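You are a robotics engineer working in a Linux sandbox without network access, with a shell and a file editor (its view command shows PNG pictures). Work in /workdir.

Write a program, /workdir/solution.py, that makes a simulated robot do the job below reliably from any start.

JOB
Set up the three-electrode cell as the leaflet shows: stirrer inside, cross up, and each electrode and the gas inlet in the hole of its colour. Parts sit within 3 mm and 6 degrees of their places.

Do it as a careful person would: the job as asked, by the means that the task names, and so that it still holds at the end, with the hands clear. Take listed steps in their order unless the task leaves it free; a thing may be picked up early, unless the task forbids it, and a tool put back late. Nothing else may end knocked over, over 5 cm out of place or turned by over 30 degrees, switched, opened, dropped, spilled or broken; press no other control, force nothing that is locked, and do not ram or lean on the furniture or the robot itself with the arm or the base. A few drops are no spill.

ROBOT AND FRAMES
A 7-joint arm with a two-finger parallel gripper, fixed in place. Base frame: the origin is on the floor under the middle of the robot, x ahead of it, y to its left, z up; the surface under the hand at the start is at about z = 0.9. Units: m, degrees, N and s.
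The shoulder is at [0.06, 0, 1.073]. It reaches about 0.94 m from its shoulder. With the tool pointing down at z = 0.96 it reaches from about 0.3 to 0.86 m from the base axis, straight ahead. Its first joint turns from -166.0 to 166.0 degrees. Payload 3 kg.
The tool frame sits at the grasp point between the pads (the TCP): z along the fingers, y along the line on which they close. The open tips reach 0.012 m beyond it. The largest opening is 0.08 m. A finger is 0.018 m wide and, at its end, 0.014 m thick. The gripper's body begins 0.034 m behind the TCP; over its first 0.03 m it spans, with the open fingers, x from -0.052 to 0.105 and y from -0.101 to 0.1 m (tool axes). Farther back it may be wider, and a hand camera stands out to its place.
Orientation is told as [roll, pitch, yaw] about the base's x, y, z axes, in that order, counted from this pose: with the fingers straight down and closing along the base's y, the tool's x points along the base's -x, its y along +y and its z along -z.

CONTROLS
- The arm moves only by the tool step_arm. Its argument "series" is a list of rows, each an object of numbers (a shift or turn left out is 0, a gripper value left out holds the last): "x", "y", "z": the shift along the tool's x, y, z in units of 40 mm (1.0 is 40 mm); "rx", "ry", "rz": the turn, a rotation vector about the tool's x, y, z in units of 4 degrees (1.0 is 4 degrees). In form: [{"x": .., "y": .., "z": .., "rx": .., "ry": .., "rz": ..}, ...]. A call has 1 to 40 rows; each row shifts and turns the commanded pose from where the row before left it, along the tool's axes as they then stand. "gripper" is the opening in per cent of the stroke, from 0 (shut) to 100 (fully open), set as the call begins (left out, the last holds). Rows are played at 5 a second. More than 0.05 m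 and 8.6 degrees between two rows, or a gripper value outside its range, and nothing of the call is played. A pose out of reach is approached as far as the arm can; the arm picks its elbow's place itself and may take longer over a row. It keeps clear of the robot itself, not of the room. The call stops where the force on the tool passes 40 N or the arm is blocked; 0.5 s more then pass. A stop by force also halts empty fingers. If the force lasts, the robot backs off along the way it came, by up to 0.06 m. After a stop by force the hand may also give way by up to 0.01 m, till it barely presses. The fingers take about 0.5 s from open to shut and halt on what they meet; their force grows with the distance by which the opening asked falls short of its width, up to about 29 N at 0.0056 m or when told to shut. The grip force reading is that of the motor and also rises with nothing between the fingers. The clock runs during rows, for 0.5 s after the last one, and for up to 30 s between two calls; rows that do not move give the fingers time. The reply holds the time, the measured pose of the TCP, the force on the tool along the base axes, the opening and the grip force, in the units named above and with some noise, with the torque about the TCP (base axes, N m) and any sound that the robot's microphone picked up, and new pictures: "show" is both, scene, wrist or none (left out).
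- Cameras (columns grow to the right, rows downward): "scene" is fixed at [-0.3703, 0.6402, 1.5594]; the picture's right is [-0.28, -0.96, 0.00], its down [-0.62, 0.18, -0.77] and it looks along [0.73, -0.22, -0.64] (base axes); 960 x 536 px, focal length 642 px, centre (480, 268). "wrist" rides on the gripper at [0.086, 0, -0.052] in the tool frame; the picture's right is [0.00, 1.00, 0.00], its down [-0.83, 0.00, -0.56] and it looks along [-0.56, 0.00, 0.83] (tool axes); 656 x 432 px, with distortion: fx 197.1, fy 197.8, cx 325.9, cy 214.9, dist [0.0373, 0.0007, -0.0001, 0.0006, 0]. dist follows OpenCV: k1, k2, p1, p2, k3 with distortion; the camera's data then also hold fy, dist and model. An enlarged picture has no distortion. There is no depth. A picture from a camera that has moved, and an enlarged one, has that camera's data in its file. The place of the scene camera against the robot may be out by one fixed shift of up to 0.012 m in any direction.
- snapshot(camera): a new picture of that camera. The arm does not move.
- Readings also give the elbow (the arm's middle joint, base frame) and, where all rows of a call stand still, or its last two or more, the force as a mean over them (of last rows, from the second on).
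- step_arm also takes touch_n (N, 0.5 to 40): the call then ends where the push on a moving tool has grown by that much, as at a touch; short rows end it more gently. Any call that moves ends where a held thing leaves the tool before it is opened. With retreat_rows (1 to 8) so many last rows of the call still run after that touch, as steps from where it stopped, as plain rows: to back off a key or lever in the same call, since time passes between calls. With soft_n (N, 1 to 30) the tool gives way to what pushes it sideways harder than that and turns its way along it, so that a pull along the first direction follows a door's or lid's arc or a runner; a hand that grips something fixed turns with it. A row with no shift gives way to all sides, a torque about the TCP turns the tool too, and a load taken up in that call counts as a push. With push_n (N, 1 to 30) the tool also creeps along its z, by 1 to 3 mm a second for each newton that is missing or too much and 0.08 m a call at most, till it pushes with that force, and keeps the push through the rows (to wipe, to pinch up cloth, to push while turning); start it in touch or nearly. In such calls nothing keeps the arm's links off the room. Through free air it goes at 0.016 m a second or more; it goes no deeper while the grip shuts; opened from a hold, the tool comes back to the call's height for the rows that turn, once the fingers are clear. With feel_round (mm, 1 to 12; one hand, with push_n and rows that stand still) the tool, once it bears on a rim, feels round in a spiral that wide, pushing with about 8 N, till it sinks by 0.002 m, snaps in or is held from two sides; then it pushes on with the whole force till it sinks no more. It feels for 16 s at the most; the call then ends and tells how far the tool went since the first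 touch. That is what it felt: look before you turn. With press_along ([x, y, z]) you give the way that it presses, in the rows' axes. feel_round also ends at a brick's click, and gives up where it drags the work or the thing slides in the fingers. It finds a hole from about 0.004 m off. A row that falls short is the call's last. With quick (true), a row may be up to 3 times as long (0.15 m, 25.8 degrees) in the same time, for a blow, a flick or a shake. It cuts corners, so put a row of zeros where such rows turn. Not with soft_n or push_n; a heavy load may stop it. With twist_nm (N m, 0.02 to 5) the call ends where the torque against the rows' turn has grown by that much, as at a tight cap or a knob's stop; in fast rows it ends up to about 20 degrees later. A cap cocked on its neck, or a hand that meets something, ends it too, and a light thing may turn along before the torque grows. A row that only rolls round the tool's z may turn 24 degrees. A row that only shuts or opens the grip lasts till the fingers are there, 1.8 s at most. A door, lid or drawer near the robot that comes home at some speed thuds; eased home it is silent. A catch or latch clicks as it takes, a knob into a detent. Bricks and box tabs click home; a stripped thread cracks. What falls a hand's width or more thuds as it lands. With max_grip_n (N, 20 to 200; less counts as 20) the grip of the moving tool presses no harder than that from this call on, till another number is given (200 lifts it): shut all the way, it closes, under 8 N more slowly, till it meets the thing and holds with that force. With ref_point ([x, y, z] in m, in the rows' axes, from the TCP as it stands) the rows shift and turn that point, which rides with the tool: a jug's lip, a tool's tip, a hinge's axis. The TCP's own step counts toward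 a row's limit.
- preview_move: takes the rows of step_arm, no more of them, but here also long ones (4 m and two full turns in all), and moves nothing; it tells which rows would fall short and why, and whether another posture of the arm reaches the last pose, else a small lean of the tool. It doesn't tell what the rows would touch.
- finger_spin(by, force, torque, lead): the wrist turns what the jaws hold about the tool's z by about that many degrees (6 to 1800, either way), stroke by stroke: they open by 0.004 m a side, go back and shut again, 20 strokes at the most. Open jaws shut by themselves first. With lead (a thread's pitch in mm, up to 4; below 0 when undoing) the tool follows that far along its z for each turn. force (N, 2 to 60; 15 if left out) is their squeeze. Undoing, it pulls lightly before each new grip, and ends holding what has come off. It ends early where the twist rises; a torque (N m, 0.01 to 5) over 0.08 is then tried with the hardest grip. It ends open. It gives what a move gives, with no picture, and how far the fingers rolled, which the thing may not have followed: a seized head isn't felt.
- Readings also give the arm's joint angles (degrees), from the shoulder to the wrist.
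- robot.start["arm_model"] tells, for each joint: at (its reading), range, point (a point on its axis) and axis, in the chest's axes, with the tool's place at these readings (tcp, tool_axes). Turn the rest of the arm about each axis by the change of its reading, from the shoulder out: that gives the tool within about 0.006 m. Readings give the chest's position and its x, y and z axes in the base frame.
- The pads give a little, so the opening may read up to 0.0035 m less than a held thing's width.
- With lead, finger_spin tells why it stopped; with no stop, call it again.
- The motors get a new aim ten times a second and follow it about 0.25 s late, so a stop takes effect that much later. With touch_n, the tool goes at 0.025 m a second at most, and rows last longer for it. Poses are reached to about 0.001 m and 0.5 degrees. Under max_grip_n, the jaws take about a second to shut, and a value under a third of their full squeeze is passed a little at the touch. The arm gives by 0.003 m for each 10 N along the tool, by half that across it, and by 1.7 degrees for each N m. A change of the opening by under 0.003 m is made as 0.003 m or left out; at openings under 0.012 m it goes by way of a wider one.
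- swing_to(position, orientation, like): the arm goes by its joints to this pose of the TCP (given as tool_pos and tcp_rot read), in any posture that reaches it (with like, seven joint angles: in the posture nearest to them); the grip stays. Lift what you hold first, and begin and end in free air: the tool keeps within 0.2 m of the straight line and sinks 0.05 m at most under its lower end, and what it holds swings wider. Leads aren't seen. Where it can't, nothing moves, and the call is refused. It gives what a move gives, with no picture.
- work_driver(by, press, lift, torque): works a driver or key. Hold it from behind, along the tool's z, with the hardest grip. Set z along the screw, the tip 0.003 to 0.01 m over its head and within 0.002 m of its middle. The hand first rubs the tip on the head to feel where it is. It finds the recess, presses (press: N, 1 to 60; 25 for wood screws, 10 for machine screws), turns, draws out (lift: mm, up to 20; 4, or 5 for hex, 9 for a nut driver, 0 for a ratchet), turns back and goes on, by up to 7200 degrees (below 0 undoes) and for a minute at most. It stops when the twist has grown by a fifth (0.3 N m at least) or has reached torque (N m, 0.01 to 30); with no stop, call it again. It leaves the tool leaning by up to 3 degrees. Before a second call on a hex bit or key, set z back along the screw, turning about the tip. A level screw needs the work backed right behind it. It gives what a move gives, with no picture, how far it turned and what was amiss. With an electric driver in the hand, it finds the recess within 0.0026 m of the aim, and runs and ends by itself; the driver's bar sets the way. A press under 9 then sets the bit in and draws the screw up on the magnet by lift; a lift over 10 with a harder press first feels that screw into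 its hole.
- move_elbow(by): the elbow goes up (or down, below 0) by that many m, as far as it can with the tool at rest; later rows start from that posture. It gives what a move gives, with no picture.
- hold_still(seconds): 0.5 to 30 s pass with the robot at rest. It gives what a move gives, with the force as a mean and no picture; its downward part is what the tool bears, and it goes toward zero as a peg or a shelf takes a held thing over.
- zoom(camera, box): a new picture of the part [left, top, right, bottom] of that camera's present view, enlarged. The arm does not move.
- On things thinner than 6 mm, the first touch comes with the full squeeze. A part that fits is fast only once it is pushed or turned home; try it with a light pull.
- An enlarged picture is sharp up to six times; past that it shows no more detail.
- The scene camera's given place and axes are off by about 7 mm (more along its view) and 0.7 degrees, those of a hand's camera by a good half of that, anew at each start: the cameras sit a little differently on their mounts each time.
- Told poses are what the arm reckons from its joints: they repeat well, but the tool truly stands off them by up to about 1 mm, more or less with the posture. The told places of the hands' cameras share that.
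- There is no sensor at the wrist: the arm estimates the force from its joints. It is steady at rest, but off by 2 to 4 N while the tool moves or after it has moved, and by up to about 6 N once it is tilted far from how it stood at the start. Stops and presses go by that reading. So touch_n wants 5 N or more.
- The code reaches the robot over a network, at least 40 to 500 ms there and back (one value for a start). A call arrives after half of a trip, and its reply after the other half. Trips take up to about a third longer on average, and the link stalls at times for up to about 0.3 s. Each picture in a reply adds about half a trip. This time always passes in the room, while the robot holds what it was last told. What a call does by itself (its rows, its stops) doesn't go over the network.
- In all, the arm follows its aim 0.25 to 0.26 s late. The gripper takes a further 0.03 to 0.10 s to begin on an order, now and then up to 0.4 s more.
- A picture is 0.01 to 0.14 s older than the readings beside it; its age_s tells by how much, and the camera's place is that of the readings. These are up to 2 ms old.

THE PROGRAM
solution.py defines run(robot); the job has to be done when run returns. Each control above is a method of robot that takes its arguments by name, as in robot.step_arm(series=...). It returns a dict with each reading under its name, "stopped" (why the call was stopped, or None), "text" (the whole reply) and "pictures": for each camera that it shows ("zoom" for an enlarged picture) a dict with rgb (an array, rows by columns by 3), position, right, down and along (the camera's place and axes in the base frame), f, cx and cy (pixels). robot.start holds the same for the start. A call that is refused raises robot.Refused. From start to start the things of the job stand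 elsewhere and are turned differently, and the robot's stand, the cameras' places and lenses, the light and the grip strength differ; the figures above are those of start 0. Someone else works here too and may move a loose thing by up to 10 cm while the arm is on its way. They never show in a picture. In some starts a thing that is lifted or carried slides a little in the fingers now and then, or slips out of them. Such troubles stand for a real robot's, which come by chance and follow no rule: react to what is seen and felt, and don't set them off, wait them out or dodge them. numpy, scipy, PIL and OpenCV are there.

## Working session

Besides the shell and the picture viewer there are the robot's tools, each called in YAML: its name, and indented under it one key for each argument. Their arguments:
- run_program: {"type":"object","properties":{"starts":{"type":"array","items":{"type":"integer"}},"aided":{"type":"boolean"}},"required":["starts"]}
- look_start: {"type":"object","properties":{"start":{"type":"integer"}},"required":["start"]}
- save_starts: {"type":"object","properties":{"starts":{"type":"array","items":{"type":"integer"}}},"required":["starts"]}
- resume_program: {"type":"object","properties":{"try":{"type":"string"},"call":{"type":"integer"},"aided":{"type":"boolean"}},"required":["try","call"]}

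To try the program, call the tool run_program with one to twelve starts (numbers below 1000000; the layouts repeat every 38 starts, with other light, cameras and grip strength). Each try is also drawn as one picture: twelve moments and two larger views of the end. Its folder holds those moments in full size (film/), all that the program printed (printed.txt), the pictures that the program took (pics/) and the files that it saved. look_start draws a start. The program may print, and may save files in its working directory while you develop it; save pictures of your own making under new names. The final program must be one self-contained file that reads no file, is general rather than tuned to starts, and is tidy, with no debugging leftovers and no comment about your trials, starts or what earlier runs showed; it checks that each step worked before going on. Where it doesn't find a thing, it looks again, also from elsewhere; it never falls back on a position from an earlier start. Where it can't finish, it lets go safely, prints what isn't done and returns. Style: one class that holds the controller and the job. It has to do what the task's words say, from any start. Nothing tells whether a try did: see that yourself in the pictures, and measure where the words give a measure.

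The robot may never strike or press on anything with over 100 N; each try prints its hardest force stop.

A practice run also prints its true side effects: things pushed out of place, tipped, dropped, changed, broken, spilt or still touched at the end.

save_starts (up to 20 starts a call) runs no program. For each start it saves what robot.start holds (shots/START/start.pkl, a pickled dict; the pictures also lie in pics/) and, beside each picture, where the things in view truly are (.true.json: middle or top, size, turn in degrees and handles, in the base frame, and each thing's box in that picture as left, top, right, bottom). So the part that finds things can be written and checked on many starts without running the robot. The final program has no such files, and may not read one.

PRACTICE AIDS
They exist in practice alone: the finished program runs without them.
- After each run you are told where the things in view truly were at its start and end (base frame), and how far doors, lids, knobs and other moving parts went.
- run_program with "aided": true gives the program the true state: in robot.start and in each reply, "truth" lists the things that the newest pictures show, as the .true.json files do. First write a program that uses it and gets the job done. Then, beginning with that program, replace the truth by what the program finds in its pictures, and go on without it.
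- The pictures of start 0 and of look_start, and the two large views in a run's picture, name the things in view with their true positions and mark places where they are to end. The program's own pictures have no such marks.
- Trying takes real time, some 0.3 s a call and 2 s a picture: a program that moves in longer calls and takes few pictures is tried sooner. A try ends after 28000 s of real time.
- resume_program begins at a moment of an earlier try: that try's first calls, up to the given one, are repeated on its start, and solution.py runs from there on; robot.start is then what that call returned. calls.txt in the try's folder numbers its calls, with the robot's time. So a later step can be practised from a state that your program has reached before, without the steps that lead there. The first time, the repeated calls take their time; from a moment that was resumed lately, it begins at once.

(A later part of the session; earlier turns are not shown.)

```bash
cd /workdir && sed -n 1000,1473p solution.py
```

```text
            yaws = [yaw for yaw in range(0, 360, 5) if 44 < yaw % 180 < 136]
        if leaning:
            yaws = [yaw for yaw in yaws if abs(pose[2, :3] @ heading(yaw + 90)) < 0.06]
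        floor = self.floor_under(name, pose) if lying else self.bench + LID_REST_TOP * leaning
        asides = (0, 3, -3) if name in HOLES else (0,)
        for pitch, yaw, aside in itertools.product({slant, -slant}, (0, 180) if lying else yaws, asides):
            pads = frame((0, 0, tips + 9 * abs(heading(slant)).sum()), yaw) @ frame(turn=(0, pitch, 0))
            tool = pose @ pads @ frame((aside, 0, 3)) @ FINGERS_DOWN
            lowest = apply(tool, [(-9, 0, 12), (9, 0, 12)])[:, 2].min()
            tool = shifted(tool, (0, 0, max(floor + 1.5 - lowest, 0)))
            way = [tool @ frame((0, 0, -back)) for back in (0, 25, HOVER)]
            lifted = shifted(tool, (0, 0, entry + 25 if name in HOLES and not lying else 15))
            if tool[2, 2] < -0.5 and all(self.in_reach(stop) for stop in (*way, lifted)):
                near = (name, "holder") if name in HOLES and not lying else (name,)
                room = min(self.room(stop, opening, near) for stop in way)
                sweep = np.concatenate([self.hand_points(opening), self.hand_points(width)])
                if room > 2.5 and self.off_rest(apply(tool, sweep)) > 2:
                    yield min(room, 20) - abs(self.roll(tool) - 10) / 60 - abs(aside) / 3, inv(pose) @ tool, opening

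    def choose_grip(self, name, pose):
        """The best grip and its opening, and whether the part can go to its place in it; or None."""
        fallback, slants = None, [slant for slant in (0, 10, 20, 30, 38, 45, 52) if slant <= SLANTS[name][0]]
        for slant in (45, 40, 50, 35, 55, 70, 90, 110) if is_lying(pose) else slants:
            options, seatings = [], {}
            for merit, grip, opening in self.grips(name, pose, slant):
                kind = round(grip[2, 0], 1), round(inv(grip)[0, 3]), round(bearing(grip[:3, 1])) * (name == "lid")
                if kind not in seatings:
                    seatings[kind] = self.seatings(name, inv(grip))[:1]
                options.append((bool(seatings[kind]), merit + sum(m for m, _ in seatings[kind]), grip, opening))
            if options:
                direct, _, grip, opening = max(options, key=lambda option: option[:2])
                if direct:
                    return grip, opening, True
                fallback = fallback or (grip, opening, False)
        return fallback

    def choose_touch(self, name, pose, spot, place, gap):
        """How best to set one finger tip down at a spot and take a part along to a place, as a grip; or None."""
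        in_glass = name == "stirrer" and self.is_home(name)
        near = (name, "glass", "stand") if in_glass else (name,)
        ends = [shifted(pose, share * (place - pose)[:3, 3]) for share in (0, 0.25, 0.5, 0.75)] + [place]
        nears = [() if is_lying(pose) else near] + [near] * 6
        best, best_room = None, 0.6
        for slant in (0,) if in_glass else (0, 15, 30, 45, 50, 55):
            for pitch, yaw, side, lead in itertools.product({slant, -slant}, range(0, 360, 4), (1, -1), (-4, 0, 4)):
                tip = np.array([-9 * np.sign(pitch), side * (gap / 2 + 7 + lead), 12])
                grip = inv(pose) @ frame(spot, yaw) @ frame(turn=(0, pitch, 0)) @ FINGERS_DOWN @ frame(-tip)
                way = [end @ grip for end in ends] + [end @ grip @ frame((0, 0, -HOVER)) for end in (pose, place)]
                rooms = (self.room(tool, gap, skip) if self.in_reach(tool) else 0 for tool, skip in zip(way, nears))
                rooms = list(itertools.takewhile(lambda room: room > 1, rooms))
                if len(rooms) == len(way):
                    if in_glass:
                        finger = apply(inv(place) @ pose @ grip, (self.finger + (0, gap / 2, 0)) * (1, side, 1))
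                        rooms.append(26.4 - norm(finger[:, :2], axis=1).max())
                    if min(*rooms, 15) - abs(lead) / 10 > best_room:
                        best, best_room = grip, min(*rooms, 15) - abs(lead) / 10
            if best_room > 4:
                break
        return best

    def strokes(self, name, pose):
        """Ways to move a part with a finger tip, as (spot, shift): from its top, or from beside one that rolls."""
        middle, (_, _, radius, _, _, high) = middle_of(name, pose), SOLIDS[name][0]
        if not is_lying(pose):
            return [(middle + (0, 0, high / 2 - 1.5), length * heading(angle))
                    for length in (45, 80) for angle in range(0, 360, 30) if name in ("stirrer", "lid")]
        floor = self.floor_under(name, pose) + 3.5
        low, top = min(solid[4] for solid in SOLIDS[name]), max(solid[5] for solid in SOLIDS[name])
        spots = apply(pose, [(0, 0, top + 14), (0, 0, low - 14),
                             (0, radius + 16, high / 2), (0, -radius - 16, high / 2)])
        return [(np.array([*spot[:2], floor]), length * heading(bearing(middle - spot) + turn))
                for spot in spots for turn in (0, -35, 35) for length in (55, 95)]

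    def choose_stroke(self, name, pose):
        """For a part that can't be gripped where it is: a touch, its opening and a freer place; or None."""
        points, options = apply(pose, self.thing_points(name)), []
        for spot, shift in self.strokes(name, pose):
            way = [points + share * shift for share in (0, 0.3, 0.6, 1)]
            first, *later = (min(self.distances(moved, (name,)).min(), self.off_rest(moved)) for moved in way)
            outward = norm((pose[:3, 3] + shift - SHOULDER)[:2])
            if min(later) > min(first, 3) and self.distances(spot[None] + (0, 0, 8), (name,))[0] > 6:
                merit = min(later[-1], 100) - max(outward - 780, 520 - outward, 0)
                options.append((merit, spot, shifted(pose, shift)))
        for _, spot, place in sorted(options, key=lambda option: -option[0])[:10]:
            touch = self.choose_touch(name, pose, spot, place, 80)
            if touch is not None:
                return touch, 80, place
        return None

    def choose_hold(self, name):
        """How to take hold of a part: a grip and its opening, and the place to draw it to if it is only a touch."""
        grip = self.choose_grip(name, self.poses[name])
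        return (*grip[:2], None) if grip else self.choose_stroke(name, self.poses[name])

    def free_spots(self):
        """Bare spots of the bench among the things on it, with room and within easy reach; the best first."""
        spots = np.array([(*(SHOULDER + radius * heading(azimuth))[:2], self.bench)
                          for radius in range(440, 761, 40) for azimuth in range(-160, 160, 4)])
        inside = self.within_work(spots)
        seen, dark = np.zeros((2, len(spots)), bool)
        cells = tuple(np.int32((spots[:, 1::-1] + 1000) / 4).T)
        for view in self.overview:
            rgb, shown = self.top_view(view, self.bench, (0, 0), 1000, 4.0)
            seen |= shown[cells]
            dark |= cv2.dilate(np.uint8(shown & (rgb.mean(2) < 0.68)), np.ones((21, 21), np.uint8))[cells] > 0
        merit = (np.minimum(self.distances(spots + (0, 0, 20)), 130) + np.minimum(inside, 0) / 3
                 - norm(spots - self.tool[:3, 3], axis=1) / 15 + 100 * (seen & ~dark))
        return [spots[k] for k in np.argsort(-merit) if inside[k] > -120][:16]

    def resting_places(self):
        """Places to set the held part down, from which it is a grip nearer to its own; the best first."""
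        name, spots = self.held, self.free_spots()
        attitudes = [np.eye(4)] * (name not in HOLES)
        if name in HOLES or is_lying(self.picked_from):
            closing = bearing(inv(self.in_hand)[:3, 1])
            attitudes += [frame(turn=(0, 90, 0)) @ frame(yaw=side - closing) for side in (90, -90)]
        for attitude, spot in itertools.product(attitudes, spots):
            attitude = shifted(attitude, (0, 0, -apply(attitude, self.thing_points(name))[:, 2].min()))
            turns = [frame(spot, yaw) @ attitude for yaw in range(0, 360, 30)]
            for _, place in self.placings(name, self.in_hand, turns)[:4]:
                choice = self.choose_grip(name, place)
                if choice and (choice[2] or is_lying(place) and lean_of(choice[0]) > 124):
                    yield place

    # ------------------------------------------------------------------ the steps

    def hover_over(self, name, aside):
        """Goes to where the fingers point at a part, or aside of there; returns the choice of hold.

        A part that seems to offer no hold is only looked at from a new side, as its pose may be off.
        """
        choice = self.choose_hold(name)
        if choice is None:
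            if not self.go_to_see(middle_of(name, self.poses[name]), 170, apart=60):
                self.forget(name)
                raise RuntimeError(f"there is no room to look at the {TITLES[name]}")
            return None
        hover = self.poses[name] @ choice[0] @ frame((0, 0, -HOVER))
        inward = -heading(bearing(hover[:3, 3] - SHOULDER))
        stops = [shifted(hover @ frame((0, side, -back)), inward * pull)
                 for pull in (0, 50) for back in (20, 60) for side in (75, -75)] * aside
        self.travel(max(filter(self.in_reach, stops), key=lambda tool: min(self.room(tool, 80), 25), default=hover))
        return choice

    def measure(self, name):
        """Measures a part from two places and ends above it; returns the choice of hold."""
        views, sightings = [], []
        for aside, margin in ((True, 25), (False, 8)):
            choice = self.hover_over(name, aside)
            if aside:
                self.set_gap(80)
            views.append(self.close_view(name, self.poses[name], margin))
            sightings.append(self.follow(name, views[-1:], margin + 10))
            if sightings[-1] is None:
                self.forget(name)
                raise RuntimeError(f"the {TITLES[name]} is not where it was")
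            self.poses[name] = sightings[-1]
        self.poses[name] = pose = self.triangulate(name, sightings, views)
        if choice is None or pose[:3, 2] @ sightings[0][:3, 2] < 0.99:
            choice = self.hover_over(name, False)
        if choice is None:
            raise RuntimeError(f"there is no room to grip the {TITLES[name]}")
        return choice

    def forget(self, name):
        """Drops a sighting that came to nothing, so that the next search passes over that place."""
        self.phantoms = self.phantoms[-2:] + [(name, middle_of(name, self.poses.pop(name)))]

    def triangulate(self, name, sightings, views):
        """The pose of a part that agrees with its sightings in two views."""
        points = [middle_of(name, sighting) for sighting in sightings]
        rays = [(point - self.eye(view)) / norm(point - self.eye(view)) for point, view in zip(points, views)]
        lengths = np.linalg.lstsq(np.c_[rays[0], -rays[1]], points[1] - points[0], rcond=None)[0]
        pose = shifted(sightings[1], rays[1] * np.clip(lengths[1], -15, 15))
        axis = np.cross(*(np.cross(ray, sighting[:3, 2]) for ray, sighting in zip(rays, sightings)))
        if name in HOLES and is_lying(pose) and norm(axis) > 0.12:
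            rise = np.degrees(np.arcsin(axis[2] / norm(axis))) * np.sign(axis @ pose[:3, 2])
            yaw = bearing(axis * (axis @ pose[:3, 2]))
            pose = frame(middle_of(name, pose), yaw) @ frame(turn=(0, 90 - rise, 0)) @ frame((0, 0, -12))
        if name == "stirrer":
            pose = pose @ frame(yaw=90 * round(turn_of(inv(pose) @ sightings[0])[2] / 90))
            pose = self.fit(name, pose, views, (3, 3, 3, 8, 8, 5), 2)[0]
            pose = pose if is_leaning(name, pose) else tipped(name, pose, 0, 0)
        tilt = {"lid": 8, "glass": 0.5, "stirrer": 0.5}.get(name, 4 if is_lying(pose) else 1.5)
        turn = 5 * (name in ("lid", "stirrer") or is_lying(pose))
        shape = shape_of(name, pose)
        pose = self.fit(shape, pose, views, (3, 3, 3, tilt, tilt, turn), 2)[0]
        if min(self.share(view, shape, pose, self.mount, 0.6) for view in views) < 0.65 * LEAST_SHARE[name]:
            raise RuntimeError(f"two views of the {TITLES[name]} do not agree")
        return pose

    def draw(self, pose, touch, place):
        """Takes a part from its pose to a place with the tip of one finger."""
        goal = pose @ touch
        self.feel(goal, [-48 * goal[:3, 2], (0, 0, 5), (0, 0, -2)], (4, 4, 1))
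        if (self.tool - goal)[2, 3] < 2:
            self.glide([place @ inv(pose) @ self.tool], 1.5, touch_n=15.0)
        self.glide([shifted(self.tool, (0, 0, 5)), self.tool @ frame((0, 0, -60))], 8)

    def pinch(self, width, opening):
        """Centres the stirrer and holds it softly, so that it will fall straight.

        Its cross is so low that the fingers may close over it, or on the disc below it. The
        opening then tells which way to shift them.
        """
        for tries_left in range(4, -1, -1):
            for gap in (width - 1.4, width + 5, width - 1.4):
                self.set_gap(gap)
            if abs(self.gap - width) < 0.9 or not tries_left:
                return
            rise = np.sign(self.gap - width)
            self.set_gap(opening)
            self.feel(self.tool, [(0, 0, rise)], [4])

    def pick(self, name, grip, opening):
        """Grips a part and lifts it: the stirrer only just over the lid's rest, as a fall may turn it over."""
        self.set_gap(opening)
        pose = self.poses[name]
        goal = pose @ grip
        self.glide([goal @ frame((0, 0, 15 - HOVER))], 10)
        self.feel(goal, np.outer((-30, -10, 0), goal[:3, 2]), (5, 5, 4))
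        if norm((goal - self.tool)[:3, 3]) > 2.5:
            raise RuntimeError(f"the fingers met something before they were round the {TITLES[name]}")
        width = 21.4 if name == "stirrer" and lean_of(grip) < 175 else GRIPS[name][1]
        if name == "stirrer":
            self.pinch(width, opening)
            pose = shifted(pose, (0, 0, (self.tool - goal)[2, 3]))
        else:
            self.set_gap(0)
        if abs(self.gap - width) > (0.9 if name == "stirrer" else 2.0):
            raise RuntimeError(f"the fingers did not close on the {TITLES[name]} as they should")
        self.held, self.held_width, self.picked_from = name, self.gap, self.poses.pop(name)
        self.in_hand = inv(self.tool) @ pose
        self.in_hand[1, 3], self.sight_error = 0.0, np.eye(4)
        self.sight_error = self.see_in_hand() @ inv(self.in_hand)
        self.sight_error[1, 3] = 0.0
        if name in HOLES and not is_lying(pose):
            self.slots.setdefault(name, frame(pose[:3, 3]))
            self.glide([shifted(self.tool, (0, 0, GRIPS[name][4] + 25))], 8)
        else:
            self.withdraw(13 if name == "stirrer" else 30)

    def see_in_hand(self):
        """The held part's pose in the tool's frame as the camera sees it; it may have sunk and swung."""
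        name, pose = self.held, self.tool @ self.sight_error @ self.in_hand
        if name == "stirrer":
            return self.in_hand
        pads = apply(inv(pose) @ self.tool, (0, 0, 3))
        pivot = frame(apply(pose, (0, 0, pads[2])), bearing(self.tool[:3, 1]) - 90)
        shape, spread = name, (2, 0.3, 3, 0.4, 3, 3 * (name == "lid"))
        if name in HOLES:
            shape, spread = "held " + name, (0, 0.4, 3, 0, 5, 0)
        view = self.close_view(name, pose, 10)
        best, best_share = None, 0.25
        for swung, sunk in itertools.product((0, -15, 15), (0, 4, 8, 12, 16)):
            if best_share < 1:
                guess = pivot @ frame(turn=(0, swung, 0)) @ frame((0, 0, -sunk)) @ inv(pivot) @ pose
                seen, share, _ = self.fit(shape, guess, [view], spread, 3, pivot)
                if share > best_share:
                    best, best_share = seen, share + 0.1
        if best is None:
            raise RuntimeError(f"the {TITLES[name]} is not to be seen in the fingers")
        return inv(self.tool) @ best

    def measure_in_hand(self):
        """Takes account of how the part has moved in the fingers; returns whether it has moved much."""
        seen = inv(self.sight_error) @ self.see_in_hand()
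        slid = middle_of(self.held, seen) - middle_of(self.held, self.in_hand)
        swung = norm(turn_of(seen @ inv(self.in_hand))) > (1.5 if self.held == "lid" else 3.0)
        self.in_hand = seen if swung else shifted(self.in_hand, slid if norm(slid[::2]) > 1 else (0, slid[1], 0))
        return swung or norm(slid) > 4

    def lower(self, place, entry, beyond):
        """Lowers the held part to a place and a little beyond, slowly at its entry; returns whether it touched."""
        goal = place @ inv(self.in_hand)
        self.glide([shifted(goal, (0, 0, entry + 16))], 10)
        lead = apply(self.in_hand, LEADS.get(self.held, (0, 0, 0)))
        return (self.feel(goal, np.outer((entry + 8, entry + 2, entry - 8), (0, 0, 1)), (4, 4, 1.5), lead)
                or self.has_tipped() or self.feel(goal, [(0, 0, -beyond)], [3], lead))

    def has_tipped(self):
        """Whether a held lid has swung in the fingers, as it does when its tab catches on the rod."""
        return self.held == "lid" and lean_of(self.tool @ inv(self.sight_error) @ self.see_in_hand()) > 3

    def miss(self, place):
        return (self.tool @ self.in_hand - place)[:3, 3]

    def bears_on_rim(self, place):
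        """Whether the held glass or lid stands level on the rim of its seat."""
        miss = self.miss(place)
        return self.held in ("glass", "lid") and 2 < miss[2] < 16 and norm(miss[:2]) < 4 and not self.has_tipped()

    def insert(self, place):
        """Lowers the held part into its seat, feeling round if it bears on a rim; returns whether it is in."""
        name, entry = self.held, GRIPS[self.held][4]
        self.lower(place, entry, 0 if name == "stirrer" else 2.5)
        for _ in range(2):
            if not self.bears_on_rim(place):
                break
            self.play([{"z": 0.0}] * 3, push_n=9.0, feel_round=2.5, press_along=(-self.tool[2, :3]).tolist())
            self.feel(shifted(self.tool, (0, 0, -self.miss(place)[2])), [(0, 0, -2.5)], [3])
        if self.miss(place)[2] > 2.5 or norm(self.miss(place)[:2]) > 4:
            self.glide([shifted(self.tool, (0, 0, entry + 22 - self.miss(place)[2]))], 8)
            return False
        return True

    def is_in_glass(self):
        """Whether both finger tips are inside the seated glass; they have to leave it shut, clear of its wall."""
        tips = apply(self.tool, [(0, self.gap / 2, 12), (0, -self.gap / 2, 12)])
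        return "glass" in self.done and self.distances(tips, set(self.poses) - {"glass"}).max() == 0

    def let_go(self):
        """Opens the fingers and draws them back from the part."""
        name, self.held = self.held, None
        self.poses[name] = self.tool @ self.in_hand
        self.set_gap(self.gap + GRIPS[name][3] - GRIPS[name][1])
        if self.is_in_glass():
            self.set_gap(0)
        self.glide([self.tool @ frame((0, 0, -60))], 12)

    def bring(self, find_seatings, base=None):
        """Takes the held part into a seat on a base and lets it go there; returns the seat, or None.

        An electrode's tip that misses its hole is tried to either side across the pads, where its
        place is least sure.
        """
        name = self.held
        nudges = [0, 0, 1.5, -1.5, 3, -3] if name in HOLES else [0] * 4
        for _ in range(9):
            seatings = find_seatings()
            if not seatings or not nudges:
                break
            place = seatings[0][1]
            self.travel(shifted(place, (0, 0, HOVERS.get(name, 68))) @ inv(self.in_hand))
            if base and (self.tool @ self.mount)[2, 2] < -0.55:
                on_base = inv(self.poses[base]) @ place
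                self.recheck(base, (1.5, 1.5, 0.3, 0.2, 0.2, 1) if base == "lid" else (1.5, 1.5, 0, 0, 0, 1))
                place = self.poses[base] @ on_base
            across = heading(bearing(self.tool[:3, 1]) + 90)
            if not self.measure_in_hand() and self.insert(shifted(place, nudges.pop(0) * across)):
                self.let_go()
                return place
        return None

    def put_down(self):
        """Sets the held part down where it can be gripped anew."""
        name = self.held
        if name in self.slots:
            turns = [self.slots[name] @ frame(yaw=yaw) for yaw in range(0, 360, 10)]
            if self.bring(lambda: self.placings(name, self.in_hand, turns)) is not None:
                return
        for place in itertools.islice(self.resting_places(), 3):
            self.travel(shifted(place, (0, 0, 30)) @ inv(self.in_hand))
            if not self.measure_in_hand() and self.lower(place, 4, 7):
                return self.let_go()
        self.set_down_anyhow()

    def look_at_place(self, name):
        """The pose of a part that is at or near its place, as seen from close by."""
        self.poses[name] = place = self.place_of(name)
        top = apply(place, (0, 0, SOLIDS[name][0][5]))
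        if not self.go_to_see(top, 170, {"glass": 12, "stirrer": 6}.get(name, 30)):
            raise RuntimeError(f"there is no room to look at the {TITLES[name]}")
        view = self.close_view(name, place, 18)
        if name == "stirrer":
            pose = self.follow(name, [view], 17)
        else:
            shape = "seated glass" if name == "glass" else name
            pose, share, _ = self.fit(shape, place, [view], (2, 2, 0, 0, 0, 2 * (name == "lid")), 3)
            pose = pose if share > 0.55 and norm((pose - place)[:3, 3]) < 3 else None
        if pose is None:
            del self.poses[name]
            raise RuntimeError(f"the {TITLES[name]} does not sit in its place")
        return pose

    def confirm(self, name):
        """Makes sure that a part sits in its place."""
        pose, place = self.look_at_place(name), self.place_of(name)
        if name == "lid":
            self.poses[name] = pose
        for tries_left in (3, 2, 1, 0) if name == "stirrer" else ():
            pose = pose @ frame(yaw=90 * round(turn_of(inv(pose) @ place)[2] / 90))
            slack = 1.0 if tries_left else 1.5
            if norm((pose - place)[:2, 3]) < 2 * slack and abs(turn_of(inv(pose) @ place)[2]) < 4 * slack:
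                break
            if not tries_left:
                raise RuntimeError("the stirrer is not in the middle of the glass")
            touch = self.choose_touch(name, pose, apply(pose, (0, 0, 13)), place, 56)
            if touch is None:
                raise RuntimeError("there is no room to centre the stirrer")
            self.set_gap(56)
            self.travel(pose @ touch @ frame((0, 0, -60)))
            self.draw(pose, touch, place)
            pose = self.look_at_place(name)
        self.done.append(name)

    def is_home(self, name):
        """Whether a part has been found in its seat, as after a fall."""
        off = (self.poses[name] - self.place_of(name))[:3, 3]
        return name in self.handled and norm(off[:2]) < (20 if name == "stirrer" else 5) and abs(off[2]) < 3

    def install(self, name):
        """Brings a part to its place, or to where it can be gripped better."""
        self.survey(name)
        if not self.held and not self.is_home(name):
            grip, opening, place = self.measure(name)
            self.handled.add(name)
            if place is not None:
                return self.draw(self.poses[name], grip, place)
            self.pick(name, grip, opening)
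        base = "lid" if name in HOLES else "stand"
        if self.held and self.bring(lambda: self.seatings(name, self.in_hand), base) is None:
            return self.put_down()
        self.confirm(name)

    def back_off(self):
        """Takes the hand up and away from whatever it is close to."""
        if self.tool[2, 3] < self.bench + 200:
            if not self.held:
                self.set_gap(0 if self.is_in_glass() else min(max(self.gap + 8, 24), 80))
            self.glide([self.tool @ frame((0, 0, -HOVER))], 12)

    def persist(self, step, finished, tries=TRIES):
        """Repeats a step, whatever goes wrong in it, till it is finished or the tries are used up."""
        for _ in range(tries):
            if finished():
                break
            try:
                self.back_off()
                step()
            except (RuntimeError, LookupError, ValueError, self.robot.Refused) as trouble:
                print(f"Trouble: {trouble}.")

    def get_bearings(self):
        """Finds the stand and the leaflet, and calibrates the camera."""
        self.glide([shifted(self.tool, (0, 0, max(1255 - self.tool[2, 3], 0)))], 40)
        view = self.find_stand()
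        self.calibrate()
        self.find_leaflet(view, self.poses["leaflet"][:3, 3])

    def set_down_anyhow(self):
        """Lowers the held part as it hangs onto a bare spot and lets it go."""
        name, spot = self.held, self.free_spots()[0]
        pose = self.tool @ self.in_hand
        foot = np.array([*pose[:2, 3], apply(pose, self.thing_points(name))[:, 2].min()])
        self.travel(shifted(self.tool, spot - foot + (0, 0, 30)))
        self.feel(self.tool, [(0, 0, -45)], [3])
        self.let_go()

    def do_steps(self, names):
        """Installs each part whose base is in place, and ends each step with an empty hand."""
        for name in names:
            if STEPS[name] in ("stand", *self.done):
                self.persist(lambda: self.install(name), lambda: name in self.done)
                self.persist(self.put_down, lambda: not self.held, 1)
                self.persist(self.set_down_anyhow, lambda: not self.held, 2)

    def run(self):
        """Does the whole job, looks at the electrodes once more and takes the hand clear."""
        self.persist(self.get_bearings, lambda: self.calibrated, 5)
        if self.calibrated:
            self.do_steps(STEPS)
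            for name in [name for name in HOLES if name in self.done]:
                self.done.remove(name)
                self.persist(lambda: self.confirm(name), lambda: name in self.done, 1)
                self.do_steps([name])
            azimuth = bearing(self.poses["stand"][:3, 3] - SHOULDER)
            self.persist(lambda: self.overlook(azimuth, 480, 3), lambda: self.tool[2, 3] > self.bench + 330, 3)
        left = [TITLES[name] for name in STEPS if name not in self.done]
        print(f"Not in place: {', '.join(left)}." if left else "The cell is set up.")


def run(robot):
    CellBuilder(robot).run()
```

```bash
cd /workdir && cat dev/raw.py; cat dev/strip.py; ls runs/064_start419 runs/064_start419/film
```

```text
# offline views from an undebugged run's pictures
exec(open('/workdir/dev/off.py').read())
class Raw:
    def __init__(s,run):
        s.dir=f'/workdir/runs/{run}'; j=json.load(open(s.dir+'/pics/000_wrist.json')); s.j=j
        st=dict(_rb.start); st['pictures']={'wrist':dict(j,rgb=cv2.imread(s.dir+'/pics/000_wrist.png')[:,:,::-1])}
        s.c=CellBuilder(types.SimpleNamespace(start=_rb.start)); s.told=s.c.mount.copy()
        s.ns=[int(f.split('/')[-1][:3]) for f in sorted(glob.glob(s.dir+'/pics/*_zoom.png'))]; s.view(s.ns[0])
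    def view(s,n,gap=80):
        j=json.load(open(f'{s.dir}/pics/{n:03d}_zoom.json')); c=s.c; cam=np.eye(4)
        cam[:3,:3]=Rotation.from_matrix(np.column_stack([j[a] for a in('right','down','along')])).as_matrix(); cam[:3,3]=1000*np.array(j['position'])
        c.tool=cam@inv(s.told); c.gap=gap
        v=c.develop(dict(j,rgb=cv2.imread(f'{s.dir}/pics/{n:03d}_zoom.png')[:,:,::-1])); v['n']=n; return v
import cv2,numpy as np,glob,sys
run,a,b=sys.argv[1],int(sys.argv[2]),int(sys.argv[3]); skip=len(sys.argv)>4
import json
fs=sorted(glob.glob(f'/workdir/runs/{run}/pics/*_zoom.png'))
sel=[f for f in fs if a<=int(f.split('/')[-1][:3])<=b and not(skip and json.load(open(f[:-3]+'json'))['position'][2]>1.31)][:25]
ims=[]
for f in sel:
    im=cv2.resize(cv2.imread(f),(262,173),interpolation=cv2.INTER_AREA); cv2.putText(im,f.split('/')[-1][:3],(4,20),0,.7,(0,0,255),2); ims.append(im)
while len(ims)%5: ims.append(ims[0]*0)
cv2.imwrite('/tmp/m.png',np.vstack([np.hstack(ims[i:i+5]) for i in range(0,len(ims),5)]))
runs/064_start419:
calls.txt
film
film.png
pics
printed.txt
solution.py

runs/064_start419/film:
00_0s.png
01_26s.png
02_52s.png
03_79s.png
04_115s.png
05_151s.png
06_200s.png
07_236s.png
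08_296s.png
09_372s.png
10_437s.png
11_532s.png
```

```bash
cd /workdir && python3 dev/strip.py 064_start419 95 215 s && cp /tmp/m.png /tmp/m1.png && python3 dev/strip.py 064_start404 55 150 s && cp /tmp/m.png /tmp/m2.png
```

```text
(no output)
```

View /tmp/m1.png

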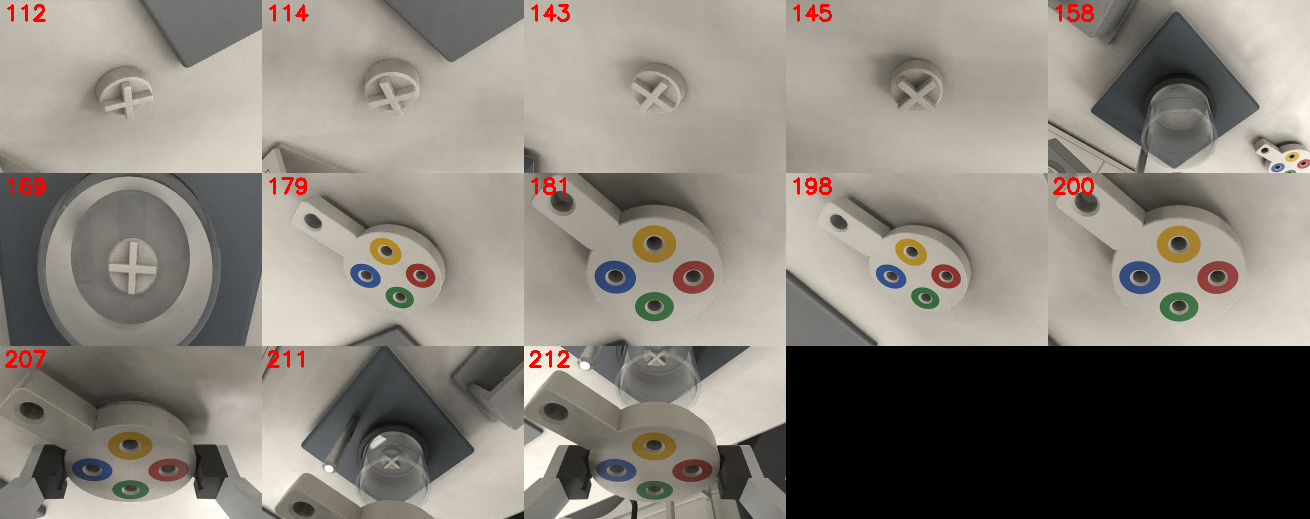

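View /tmp/m2.png

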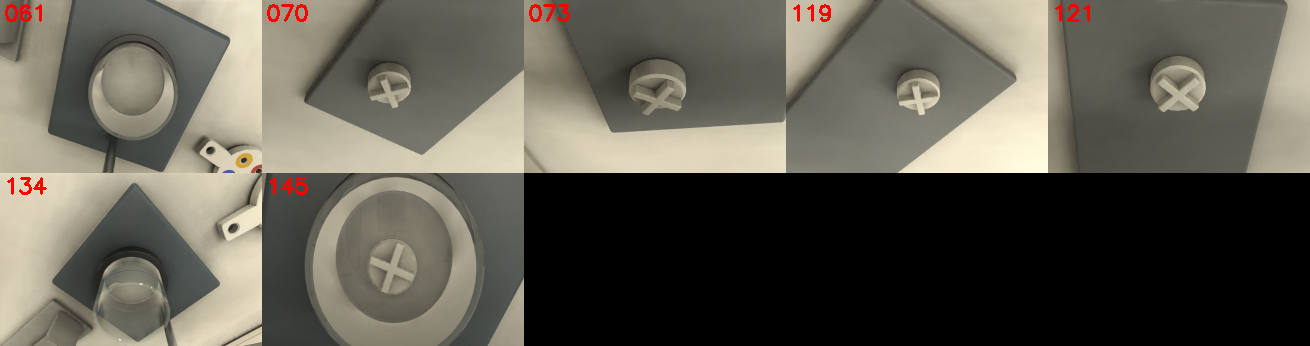

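run_program:
  starts: [608,610,611,612,613,615,616,618,619,621,622,624]

```text
start 608: the program ran to its end; ended at 422 s after 282 calls; force stops 0; side effects: none; picture: runs/065_start608/film.png
truly, at the start (base frame, m): cell stand middle [0.325, 0.544, 0.957], turned -52.0 degrees; glass cell middle [0.112, 0.605, 0.93], turned 64.0 degrees; stirrer disc middle [0.071, 0.702, 0.907], turned 132.0 degrees; cell lid middle [0.284, 0.706, 0.909], turned 8.0 degrees; reference electrode middle [0.423, 0.42, 0.953], turned -73.0 degrees; working electrode middle [0.434, 0.382, 0.953], turned -73.0 degrees; gas inlet middle [0.446, 0.343, 0.954], turned -73.0 degrees; counter electrode middle [0.457, 0.305, 0.953], turned -73.0 degrees; electrode holder middle [0.44, 0.363, 0.93], turned -73.0 degrees
truly, at the end (base frame, m): cell stand middle [0.325, 0.544, 0.957], turned -52.0 degrees; glass cell middle [0.32, 0.539, 0.96], turned 152.0 degrees; stirrer disc middle [0.321, 0.539, 0.94], turned -142.0 degrees; cell lid middle [0.332, 0.549, 0.992], turned -52.0 degrees; reference electrode middle [0.322, 0.557, 0.995], turned -10.0 degrees; working electrode middle [0.303, 0.541, 0.995], turned 41.0 degrees; gas inlet middle [0.337, 0.538, 0.996], turned -70.0 degrees; counter electrode middle [0.318, 0.523, 0.995], turned -80.0 degrees; electrode holder middle [0.44, 0.363, 0.93], turned -73.0 degrees; electrode cell leaflet middle [0.549, 0.674, 1.033], turned -45.0 degrees
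Trouble: the fingers did not close on the stirrer as they should.
The cell is set up.

start 610: the program ran to its end; ended at 419 s after 270 calls; force stops 0; side effects: none; picture: runs/065_start610/film.png
truly, at the start (base frame, m): cell stand middle [0.368, 0.57, 0.957], turned -116.0 degrees; glass cell middle [0.225, 0.805, 0.93], turned 169.0 degrees; stirrer disc middle [0.431, 0.667, 0.907], turned 117.0 degrees; cell lid middle [0.365, 0.768, 0.915], turned 26.0 degrees; reference electrode middle [0.551, 0.549, 0.953], turned -36.0 degrees; working electrode middle [0.583, 0.526, 0.953], turned -36.0 degrees; gas inlet middle [0.616, 0.503, 0.954], turned -36.0 degrees; counter electrode middle [0.648, 0.479, 0.953], turned -36.0 degrees; lid rest middle [0.329, 0.762, 0.903], turned -43.0 degrees
truly, at the end (base frame, m): cell stand middle [0.368, 0.57, 0.957], turned -116.0 degrees; glass cell middle [0.362, 0.573, 0.96], turned -147.0 degrees; stirrer disc middle [0.362, 0.572, 0.94], turned -26.0 degrees; cell lid middle [0.375, 0.567, 0.992], turned -115.0 degrees; reference electrode middle [0.377, 0.579, 0.995], turned -66.0 degrees; working electrode middle [0.355, 0.589, 0.995], turned 13.0 degrees; gas inlet middle [0.367, 0.557, 0.996], turned 99.0 degrees; counter electrode middle [0.345, 0.567, 0.995], turned 75.0 degrees; electrode holder middle [0.6, 0.514, 0.93], turned -36.0 degrees
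The cell is set up.

start 611: the program ran to its end; ended at 724 s after 306 calls; force stops 0; side effects: none; picture: runs/065_start611/film.png
truly, at the start (base frame, m): cell stand middle [0.441, 0.483, 0.957], turned 136.0 degrees; glass cell middle [0.385, 0.692, 0.93], turned 33.0 degrees; stirrer disc middle [0.315, 0.626, 0.907], turned 122.0 degrees; cell lid middle [0.281, 0.516, 0.909], turned 165.0 degrees; reference electrode middle [0.535, 0.4, 0.953], turned -65.0 degrees; working electrode middle [0.551, 0.364, 0.953], turned -65.0 degrees; gas inlet middle [0.568, 0.328, 0.954], turned -65.0 degrees; counter electrode middle [0.585, 0.291, 0.953], turned -65.0 degrees; lid rest middle [0.278, 0.73, 0.903], turned -45.0 degrees
truly, at the end (base frame, m): cell stand middle [0.441, 0.483, 0.957], turned 136.0 degrees; glass cell middle [0.446, 0.489, 0.96], turned 35.0 degrees; stirrer disc middle [0.39, 0.542, 0.91], turned -3.0 degrees; cell lid middle [0.281, 0.516, 0.909], turned 165.0 degrees; reference electrode middle [0.535, 0.4, 0.953], turned -65.0 degrees; working electrode middle [0.551, 0.364, 0.953], turned -65.0 degrees; gas inlet middle [0.568, 0.328, 0.954], turned -65.0 degrees; counter electrode middle [0.585, 0.291, 0.953], turned -65.0 degrees; electrode holder middle [0.56, 0.346, 0.93], turned -65.0 degrees
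Trouble: the stirrer slipped out of the fingers.
Trouble: the stirrer is not where it was.
Trouble: the stirrer is not where it was.
Trouble: the stirrer is not where it was.
Trouble: the stirrer was not found.
Trouble: the stirrer is not where it was.
Trouble: the stirrer is not where it was.
Trouble: the stirrer was not found.
Trouble: the stirrer is not where it was.
Trouble: the stirrer is not where it was.
Trouble: the stirrer is not where it was.
Trouble: the stirrer was not found.
Not in place: stirrer, lid, gas inlet, reference electrode, counter electrode, working electrode.

start 612: the program ran to its end; ended at 364 s after 242 calls; force stops 0; side effects: none; picture: runs/065_start612/film.png
truly, at the start (base frame, m): cell stand middle [0.256, 0.539, 0.957], turned 19.0 degrees; glass cell middle [0.298, 0.701, 0.93], turned 3.0 degrees; stirrer disc middle [0.21, 0.672, 0.907], turned -133.0 degrees; cell lid middle [0.043, 0.825, 0.909], turned 45.0 degrees; reference electrode middle [0.487, 0.449, 0.953], turned -25.0 degrees; working electrode middle [0.523, 0.433, 0.953], turned -25.0 degrees; gas inlet middle [0.56, 0.416, 0.954], turned -25.0 degrees; counter electrode middle [0.596, 0.399, 0.953], turned -25.0 degrees
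truly, at the end (base frame, m): cell stand middle [0.256, 0.539, 0.957], turned 19.0 degrees; glass cell middle [0.258, 0.532, 0.96], turned -151.0 degrees; stirrer disc middle [0.258, 0.532, 0.94], turned -159.0 degrees; cell lid middle [0.253, 0.546, 0.992], turned 20.0 degrees; reference electrode middle [0.243, 0.54, 0.995], turned -10.0 degrees; working electrode middle [0.251, 0.517, 0.995], turned -10.0 degrees; gas inlet middle [0.265, 0.548, 0.996], turned 65.0 degrees; counter electrode middle [0.274, 0.525, 0.995], turned 39.0 degrees; electrode cell leaflet middle [0.501, 0.713, 1.033], turned -45.0 degrees
The cell is set up.

start 613: the program ran to its end; ended at 382 s after 251 calls; force stops 0; side effects: none; picture: runs/065_start613/film.png
truly, at the start (base frame, m): cell stand middle [0.434, 0.49, 0.957], turned -74.0 degrees; glass cell middle [0.33, 0.586, 0.93], turned -145.0 degrees; stirrer disc middle [0.399, 0.646, 0.907], turned 121.0 degrees; cell lid middle [0.466, 0.697, 0.909], turned -116.0 degrees; reference electrode middle [0.625, 0.523, 0.953], turned -46.0 degrees; working electrode middle [0.652, 0.495, 0.953], turned -46.0 degrees; gas inlet middle [0.68, 0.466, 0.954], turned -46.0 degrees; counter electrode middle [0.708, 0.437, 0.953], turned -46.0 degrees
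truly, at the end (base frame, m): cell stand middle [0.434, 0.49, 0.957], turned -74.0 degrees; glass cell middle [0.428, 0.488, 0.96], turned -62.0 degrees; stirrer disc middle [0.428, 0.487, 0.94], turned 106.0 degrees; cell lid middle [0.442, 0.492, 0.992], turned -74.0 degrees; reference electrode middle [0.436, 0.502, 0.995], turned -30.0 degrees; working electrode middle [0.413, 0.496, 0.995], turned 52.0 degrees; gas inlet middle [0.442, 0.48, 0.996], turned -75.0 degrees; counter electrode middle [0.42, 0.473, 0.995], turned -88.0 degrees; electrode holder middle [0.666, 0.48, 0.93], turned -46.0 degrees
The cell is set up.

start 615: the program ran to its end; ended at 488 s after 273 calls; force stops 0; side effects: none; picture: runs/065_start615/film.png
truly, at the start (base frame, m): cell stand middle [0.415, 0.518, 0.957], turned -103.0 degrees; glass cell middle [0.295, 0.365, 0.93], turned 133.0 degrees; stirrer disc middle [0.239, 0.516, 0.907], turned 167.0 degrees; cell lid middle [0.206, 0.769, 0.909], turned -18.0 degrees; reference electrode middle [0.581, 0.322, 0.953], turned -60.0 degrees; working electrode middle [0.601, 0.287, 0.953], turned -60.0 degrees; gas inlet middle [0.621, 0.252, 0.954], turned -60.0 degrees; counter electrode middle [0.641, 0.218, 0.953], turned -60.0 degrees; lid rest middle [0.278, 0.66, 0.903], turned -45.0 degrees
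truly, at the end (base frame, m): cell stand middle [0.415, 0.518, 0.957], turned -103.0 degrees; glass cell middle [0.408, 0.52, 0.96], turned -164.0 degrees; stirrer disc middle [0.409, 0.519, 0.94], turned 167.0 degrees; cell lid middle [0.422, 0.517, 0.992], turned -104.0 degrees; reference electrode middle [0.423, 0.529, 0.995], turned -55.0 degrees; working electrode middle [0.399, 0.536, 0.995], turned 20.0 degrees; gas inlet middle [0.417, 0.506, 0.996], turned -103.0 degrees; counter electrode middle [0.393, 0.512, 0.995], turned 85.0 degrees; electrode cell leaflet middle [0.607, 0.607, 1.033], turned -45.0 degrees; lid rest middle [0.278, 0.66, 0.903], turned -45.0 degrees
The cell is set up.

start 616: the program ran to its end; ended at 425 s after 294 calls; force stops 0; side effects: none; picture: runs/065_start616/film.png
truly, at the start (base frame, m): cell stand middle [0.218, 0.52, 0.957], turned 38.0 degrees; glass cell middle [0.356, 0.587, 0.93], turned -45.0 degrees; stirrer disc middle [0.111, 0.561, 0.907], turned 101.0 degrees; cell lid middle [-0.02, 0.607, 0.909], turned -116.0 degrees; reference electrode middle [0.325, 0.384, 0.953], turned -5.0 degrees; working electrode middle [0.365, 0.38, 0.953], turned -5.0 degrees; gas inlet middle [0.404, 0.376, 0.954], turned -5.0 degrees; counter electrode middle [0.444, 0.372, 0.953], turned -5.0 degrees; electrode holder middle [0.385, 0.378, 0.93], turned -5.0 degrees
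truly, at the end (base frame, m): cell stand middle [0.218, 0.52, 0.957], turned 38.0 degrees; glass cell middle [0.223, 0.515, 0.96], turned -49.0 degrees; stirrer disc middle [0.223, 0.514, 0.94], turned 129.0 degrees; cell lid middle [0.214, 0.526, 0.992], turned 39.0 degrees; reference electrode middle [0.206, 0.517, 0.995], turned 14.0 degrees; working electrode middle [0.222, 0.498, 0.995], turned 19.0 degrees; gas inlet middle [0.225, 0.532, 0.996], turned 69.0 degrees; counter electrode middle [0.24, 0.513, 0.995], turned 78.0 degrees; electrode holder middle [0.385, 0.378, 0.93], turned -5.0 degrees; lid rest middle [0.136, 0.73, 0.903], turned -45.0 degrees; electrode cell leaflet middle [0.548, 0.636, 1.033], turned -42.0 degrees
Trouble: the glass is not where it was.
The cell is set up.

start 618: the program ran to its end; ended at 457 s after 261 calls; force stops 0; side effects: none; picture: runs/065_start618/film.png
truly, at the start (base frame, m): cell stand middle [0.322, 0.565, 0.957], turned 138.0 degrees; glass cell middle [0.127, 0.571, 0.93], turned -46.0 degrees; stirrer disc middle [0.253, 0.692, 0.907], turned -154.0 degrees; cell lid middle [-0.02, 0.835, 0.909], turned -25.0 degrees; reference electrode middle [0.424, 0.419, 0.953], turned -8.0 degrees; working electrode middle [0.463, 0.413, 0.953], turned -8.0 degrees; gas inlet middle [0.503, 0.408, 0.954], turned -8.0 degrees; counter electrode middle [0.543, 0.402, 0.953], turned -8.0 degrees; electrode holder middle [0.483, 0.411, 0.93], turned -8.0 degrees
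truly, at the end (base frame, m): cell stand middle [0.322, 0.565, 0.957], turned 138.0 degrees; glass cell middle [0.326, 0.57, 0.96], turned -58.0 degrees; stirrer disc middle [0.327, 0.571, 0.94], turned 138.0 degrees; cell lid middle [0.316, 0.559, 0.992], turned 138.0 degrees; reference electrode middle [0.327, 0.554, 0.995], turned 110.0 degrees; working electrode middle [0.343, 0.572, 0.995], turned -65.0 degrees; gas inlet middle [0.309, 0.57, 0.996], turned 60.0 degrees; counter electrode middle [0.326, 0.588, 0.995], turned 1.0 degrees; electrode holder middle [0.483, 0.411, 0.93], turned -8.0 degrees; electrode cell leaflet middle [0.552, 0.697, 1.033], turned -41.0 degrees
Trouble: the fingers did not close on the lid as they should.
The cell is set up.

start 619: the program ran to its end; ended at 353 s after 242 calls; force stops 0; side effects: none; picture: runs/065_start619/film.png
truly, at the start (base frame, m): cell stand middle [0.409, 0.535, 0.957], turned -49.0 degrees; glass cell middle [0.47, 0.379, 0.93], turned 122.0 degrees; stirrer disc middle [0.335, 0.657, 0.907], turned -94.0 degrees; cell lid middle [0.154, 0.653, 0.909], turned -32.0 degrees; reference electrode middle [0.533, 0.466, 0.953], turned -46.0 degrees; working electrode middle [0.561, 0.437, 0.953], turned -46.0 degrees; gas inlet middle [0.588, 0.408, 0.954], turned -46.0 degrees; counter electrode middle [0.616, 0.379, 0.953], turned -46.0 degrees; lid rest middle [0.243, 0.766, 0.903], turned -45.0 degrees
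truly, at the end (base frame, m): cell stand middle [0.409, 0.535, 0.957], turned -49.0 degrees; glass cell middle [0.404, 0.531, 0.96], turned -102.0 degrees; stirrer disc middle [0.403, 0.53, 0.94], turned 41.0 degrees; cell lid middle [0.416, 0.54, 0.992], turned -49.0 degrees; reference electrode middle [0.406, 0.547, 0.995], turned -5.0 degrees; working electrode middle [0.388, 0.532, 0.995], turned -102.0 degrees; gas inlet middle [0.421, 0.529, 0.996], turned -71.0 degrees; counter electrode middle [0.403, 0.513, 0.995], turned -35.0 degrees; electrode holder middle [0.575, 0.423, 0.93], turned -46.0 degrees; electrode cell leaflet middle [0.627, 0.642, 1.033], turned -55.0 degrees
The cell is set up.

start 621: the program ran to its end; ended at 425 s after 249 calls; force stops 0; side effects: none; picture: runs/065_start621/film.png
truly, at the start (base frame, m): cell stand middle [0.397, 0.509, 0.957], turned 74.0 degrees; glass cell middle [0.445, 0.663, 0.93], turned 171.0 degrees; stirrer disc middle [0.338, 0.641, 0.907], turned 28.0 degrees; cell lid middle [0.194, 0.749, 0.913], turned 52.0 degrees; reference electrode middle [0.554, 0.439, 0.953], turned -18.0 degrees; working electrode middle [0.592, 0.426, 0.953], turned -18.0 degrees; gas inlet middle [0.63, 0.414, 0.954], turned -18.0 degrees; counter electrode middle [0.668, 0.401, 0.953], turned -18.0 degrees; electrode holder middle [0.611, 0.42, 0.93], turned -18.0 degrees
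truly, at the end (base frame, m): cell stand middle [0.397, 0.51, 0.957], turned 75.0 degrees; glass cell middle [0.404, 0.508, 0.96], turned 138.0 degrees; stirrer disc middle [0.404, 0.508, 0.94], turned -14.0 degrees; cell lid middle [0.39, 0.512, 0.992], turned 76.0 degrees; reference electrode middle [0.39, 0.5, 0.995], turned 50.0 degrees; working electrode middle [0.413, 0.494, 0.995], turned 52.0 degrees; gas inlet middle [0.396, 0.523, 0.996], turned 22.0 degrees; counter electrode middle [0.419, 0.517, 0.995], turned -68.0 degrees; electrode holder middle [0.612, 0.42, 0.93], turned -18.0 degrees
The cell is set up.

start 622: the program ran to its end; ended at 433 s after 272 calls; force stops 0; side effects: none; picture: runs/065_start622/film.png
truly, at the start (base frame, m): cell stand middle [0.269, 0.663, 0.957], turned 140.0 degrees; glass cell middle [0.448, 0.664, 0.93], turned 98.0 degrees; stirrer disc middle [0.33, 0.801, 0.907], turned 125.0 degrees; cell lid middle [0.108, 0.722, 0.909], turned -109.0 degrees; reference electrode middle [0.35, 0.527, 0.953], turned -17.0 degrees; working electrode middle [0.388, 0.515, 0.953], turned -17.0 degrees; gas inlet middle [0.426, 0.503, 0.954], turned -17.0 degrees; counter electrode middle [0.464, 0.491, 0.953], turned -17.0 degrees
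truly, at the end (base frame, m): cell stand middle [0.269, 0.663, 0.957], turned 140.0 degrees; glass cell middle [0.273, 0.668, 0.96], turned 112.0 degrees; stirrer disc middle [0.273, 0.669, 0.94], turned 139.0 degrees; cell lid middle [0.264, 0.657, 0.992], turned 140.0 degrees; reference electrode middle [0.275, 0.651, 0.995], turned 113.0 degrees; working electrode middle [0.291, 0.67, 0.995], turned -82.0 degrees; gas inlet middle [0.257, 0.667, 0.996], turned 67.0 degrees; counter electrode middle [0.273, 0.685, 0.995], turned -22.0 degrees; electrode holder middle [0.407, 0.509, 0.93], turned -17.0 degrees
The cell is set up.

start 624: the program ran to its end; ended at 365 s after 240 calls; force stops 0; side effects: none; picture: runs/065_start624/film.png
truly, at the start (base frame, m): cell stand middle [0.443, 0.44, 0.957], turned 109.0 degrees; glass cell middle [0.339, 0.551, 0.93], turned 11.0 degrees; stirrer disc middle [0.226, 0.526, 0.907], turned -34.0 degrees; cell lid middle [0.268, 0.743, 0.909], turned -104.0 degrees; reference electrode middle [0.527, 0.284, 0.953], turned -33.0 degrees; working electrode middle [0.561, 0.263, 0.953], turned -33.0 degrees; gas inlet middle [0.594, 0.241, 0.954], turned -33.0 degrees; counter electrode middle [0.628, 0.22, 0.953], turned -33.0 degrees; lid rest middle [0.278, 0.66, 0.903], turned -45.0 degrees
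truly, at the end (base frame, m): cell stand middle [0.443, 0.44, 0.957], turned 109.0 degrees; glass cell middle [0.45, 0.443, 0.96], turned -5.0 degrees; stirrer disc middle [0.449, 0.442, 0.94], turned -71.0 degrees; cell lid middle [0.436, 0.438, 0.992], turned 110.0 degrees; reference electrode middle [0.442, 0.427, 0.995], turned 82.0 degrees; working electrode middle [0.465, 0.435, 0.995], turned 81.0 degrees; gas inlet middle [0.434, 0.45, 0.996], turned 47.0 degrees; counter electrode middle [0.457, 0.458, 0.995], turned -31.0 degrees; electrode cell leaflet middle [0.587, 0.582, 1.033], turned -46.0 degrees; electrode holder middle [0.577, 0.252, 0.93], turned -33.0 degrees
The cell is set up.
```

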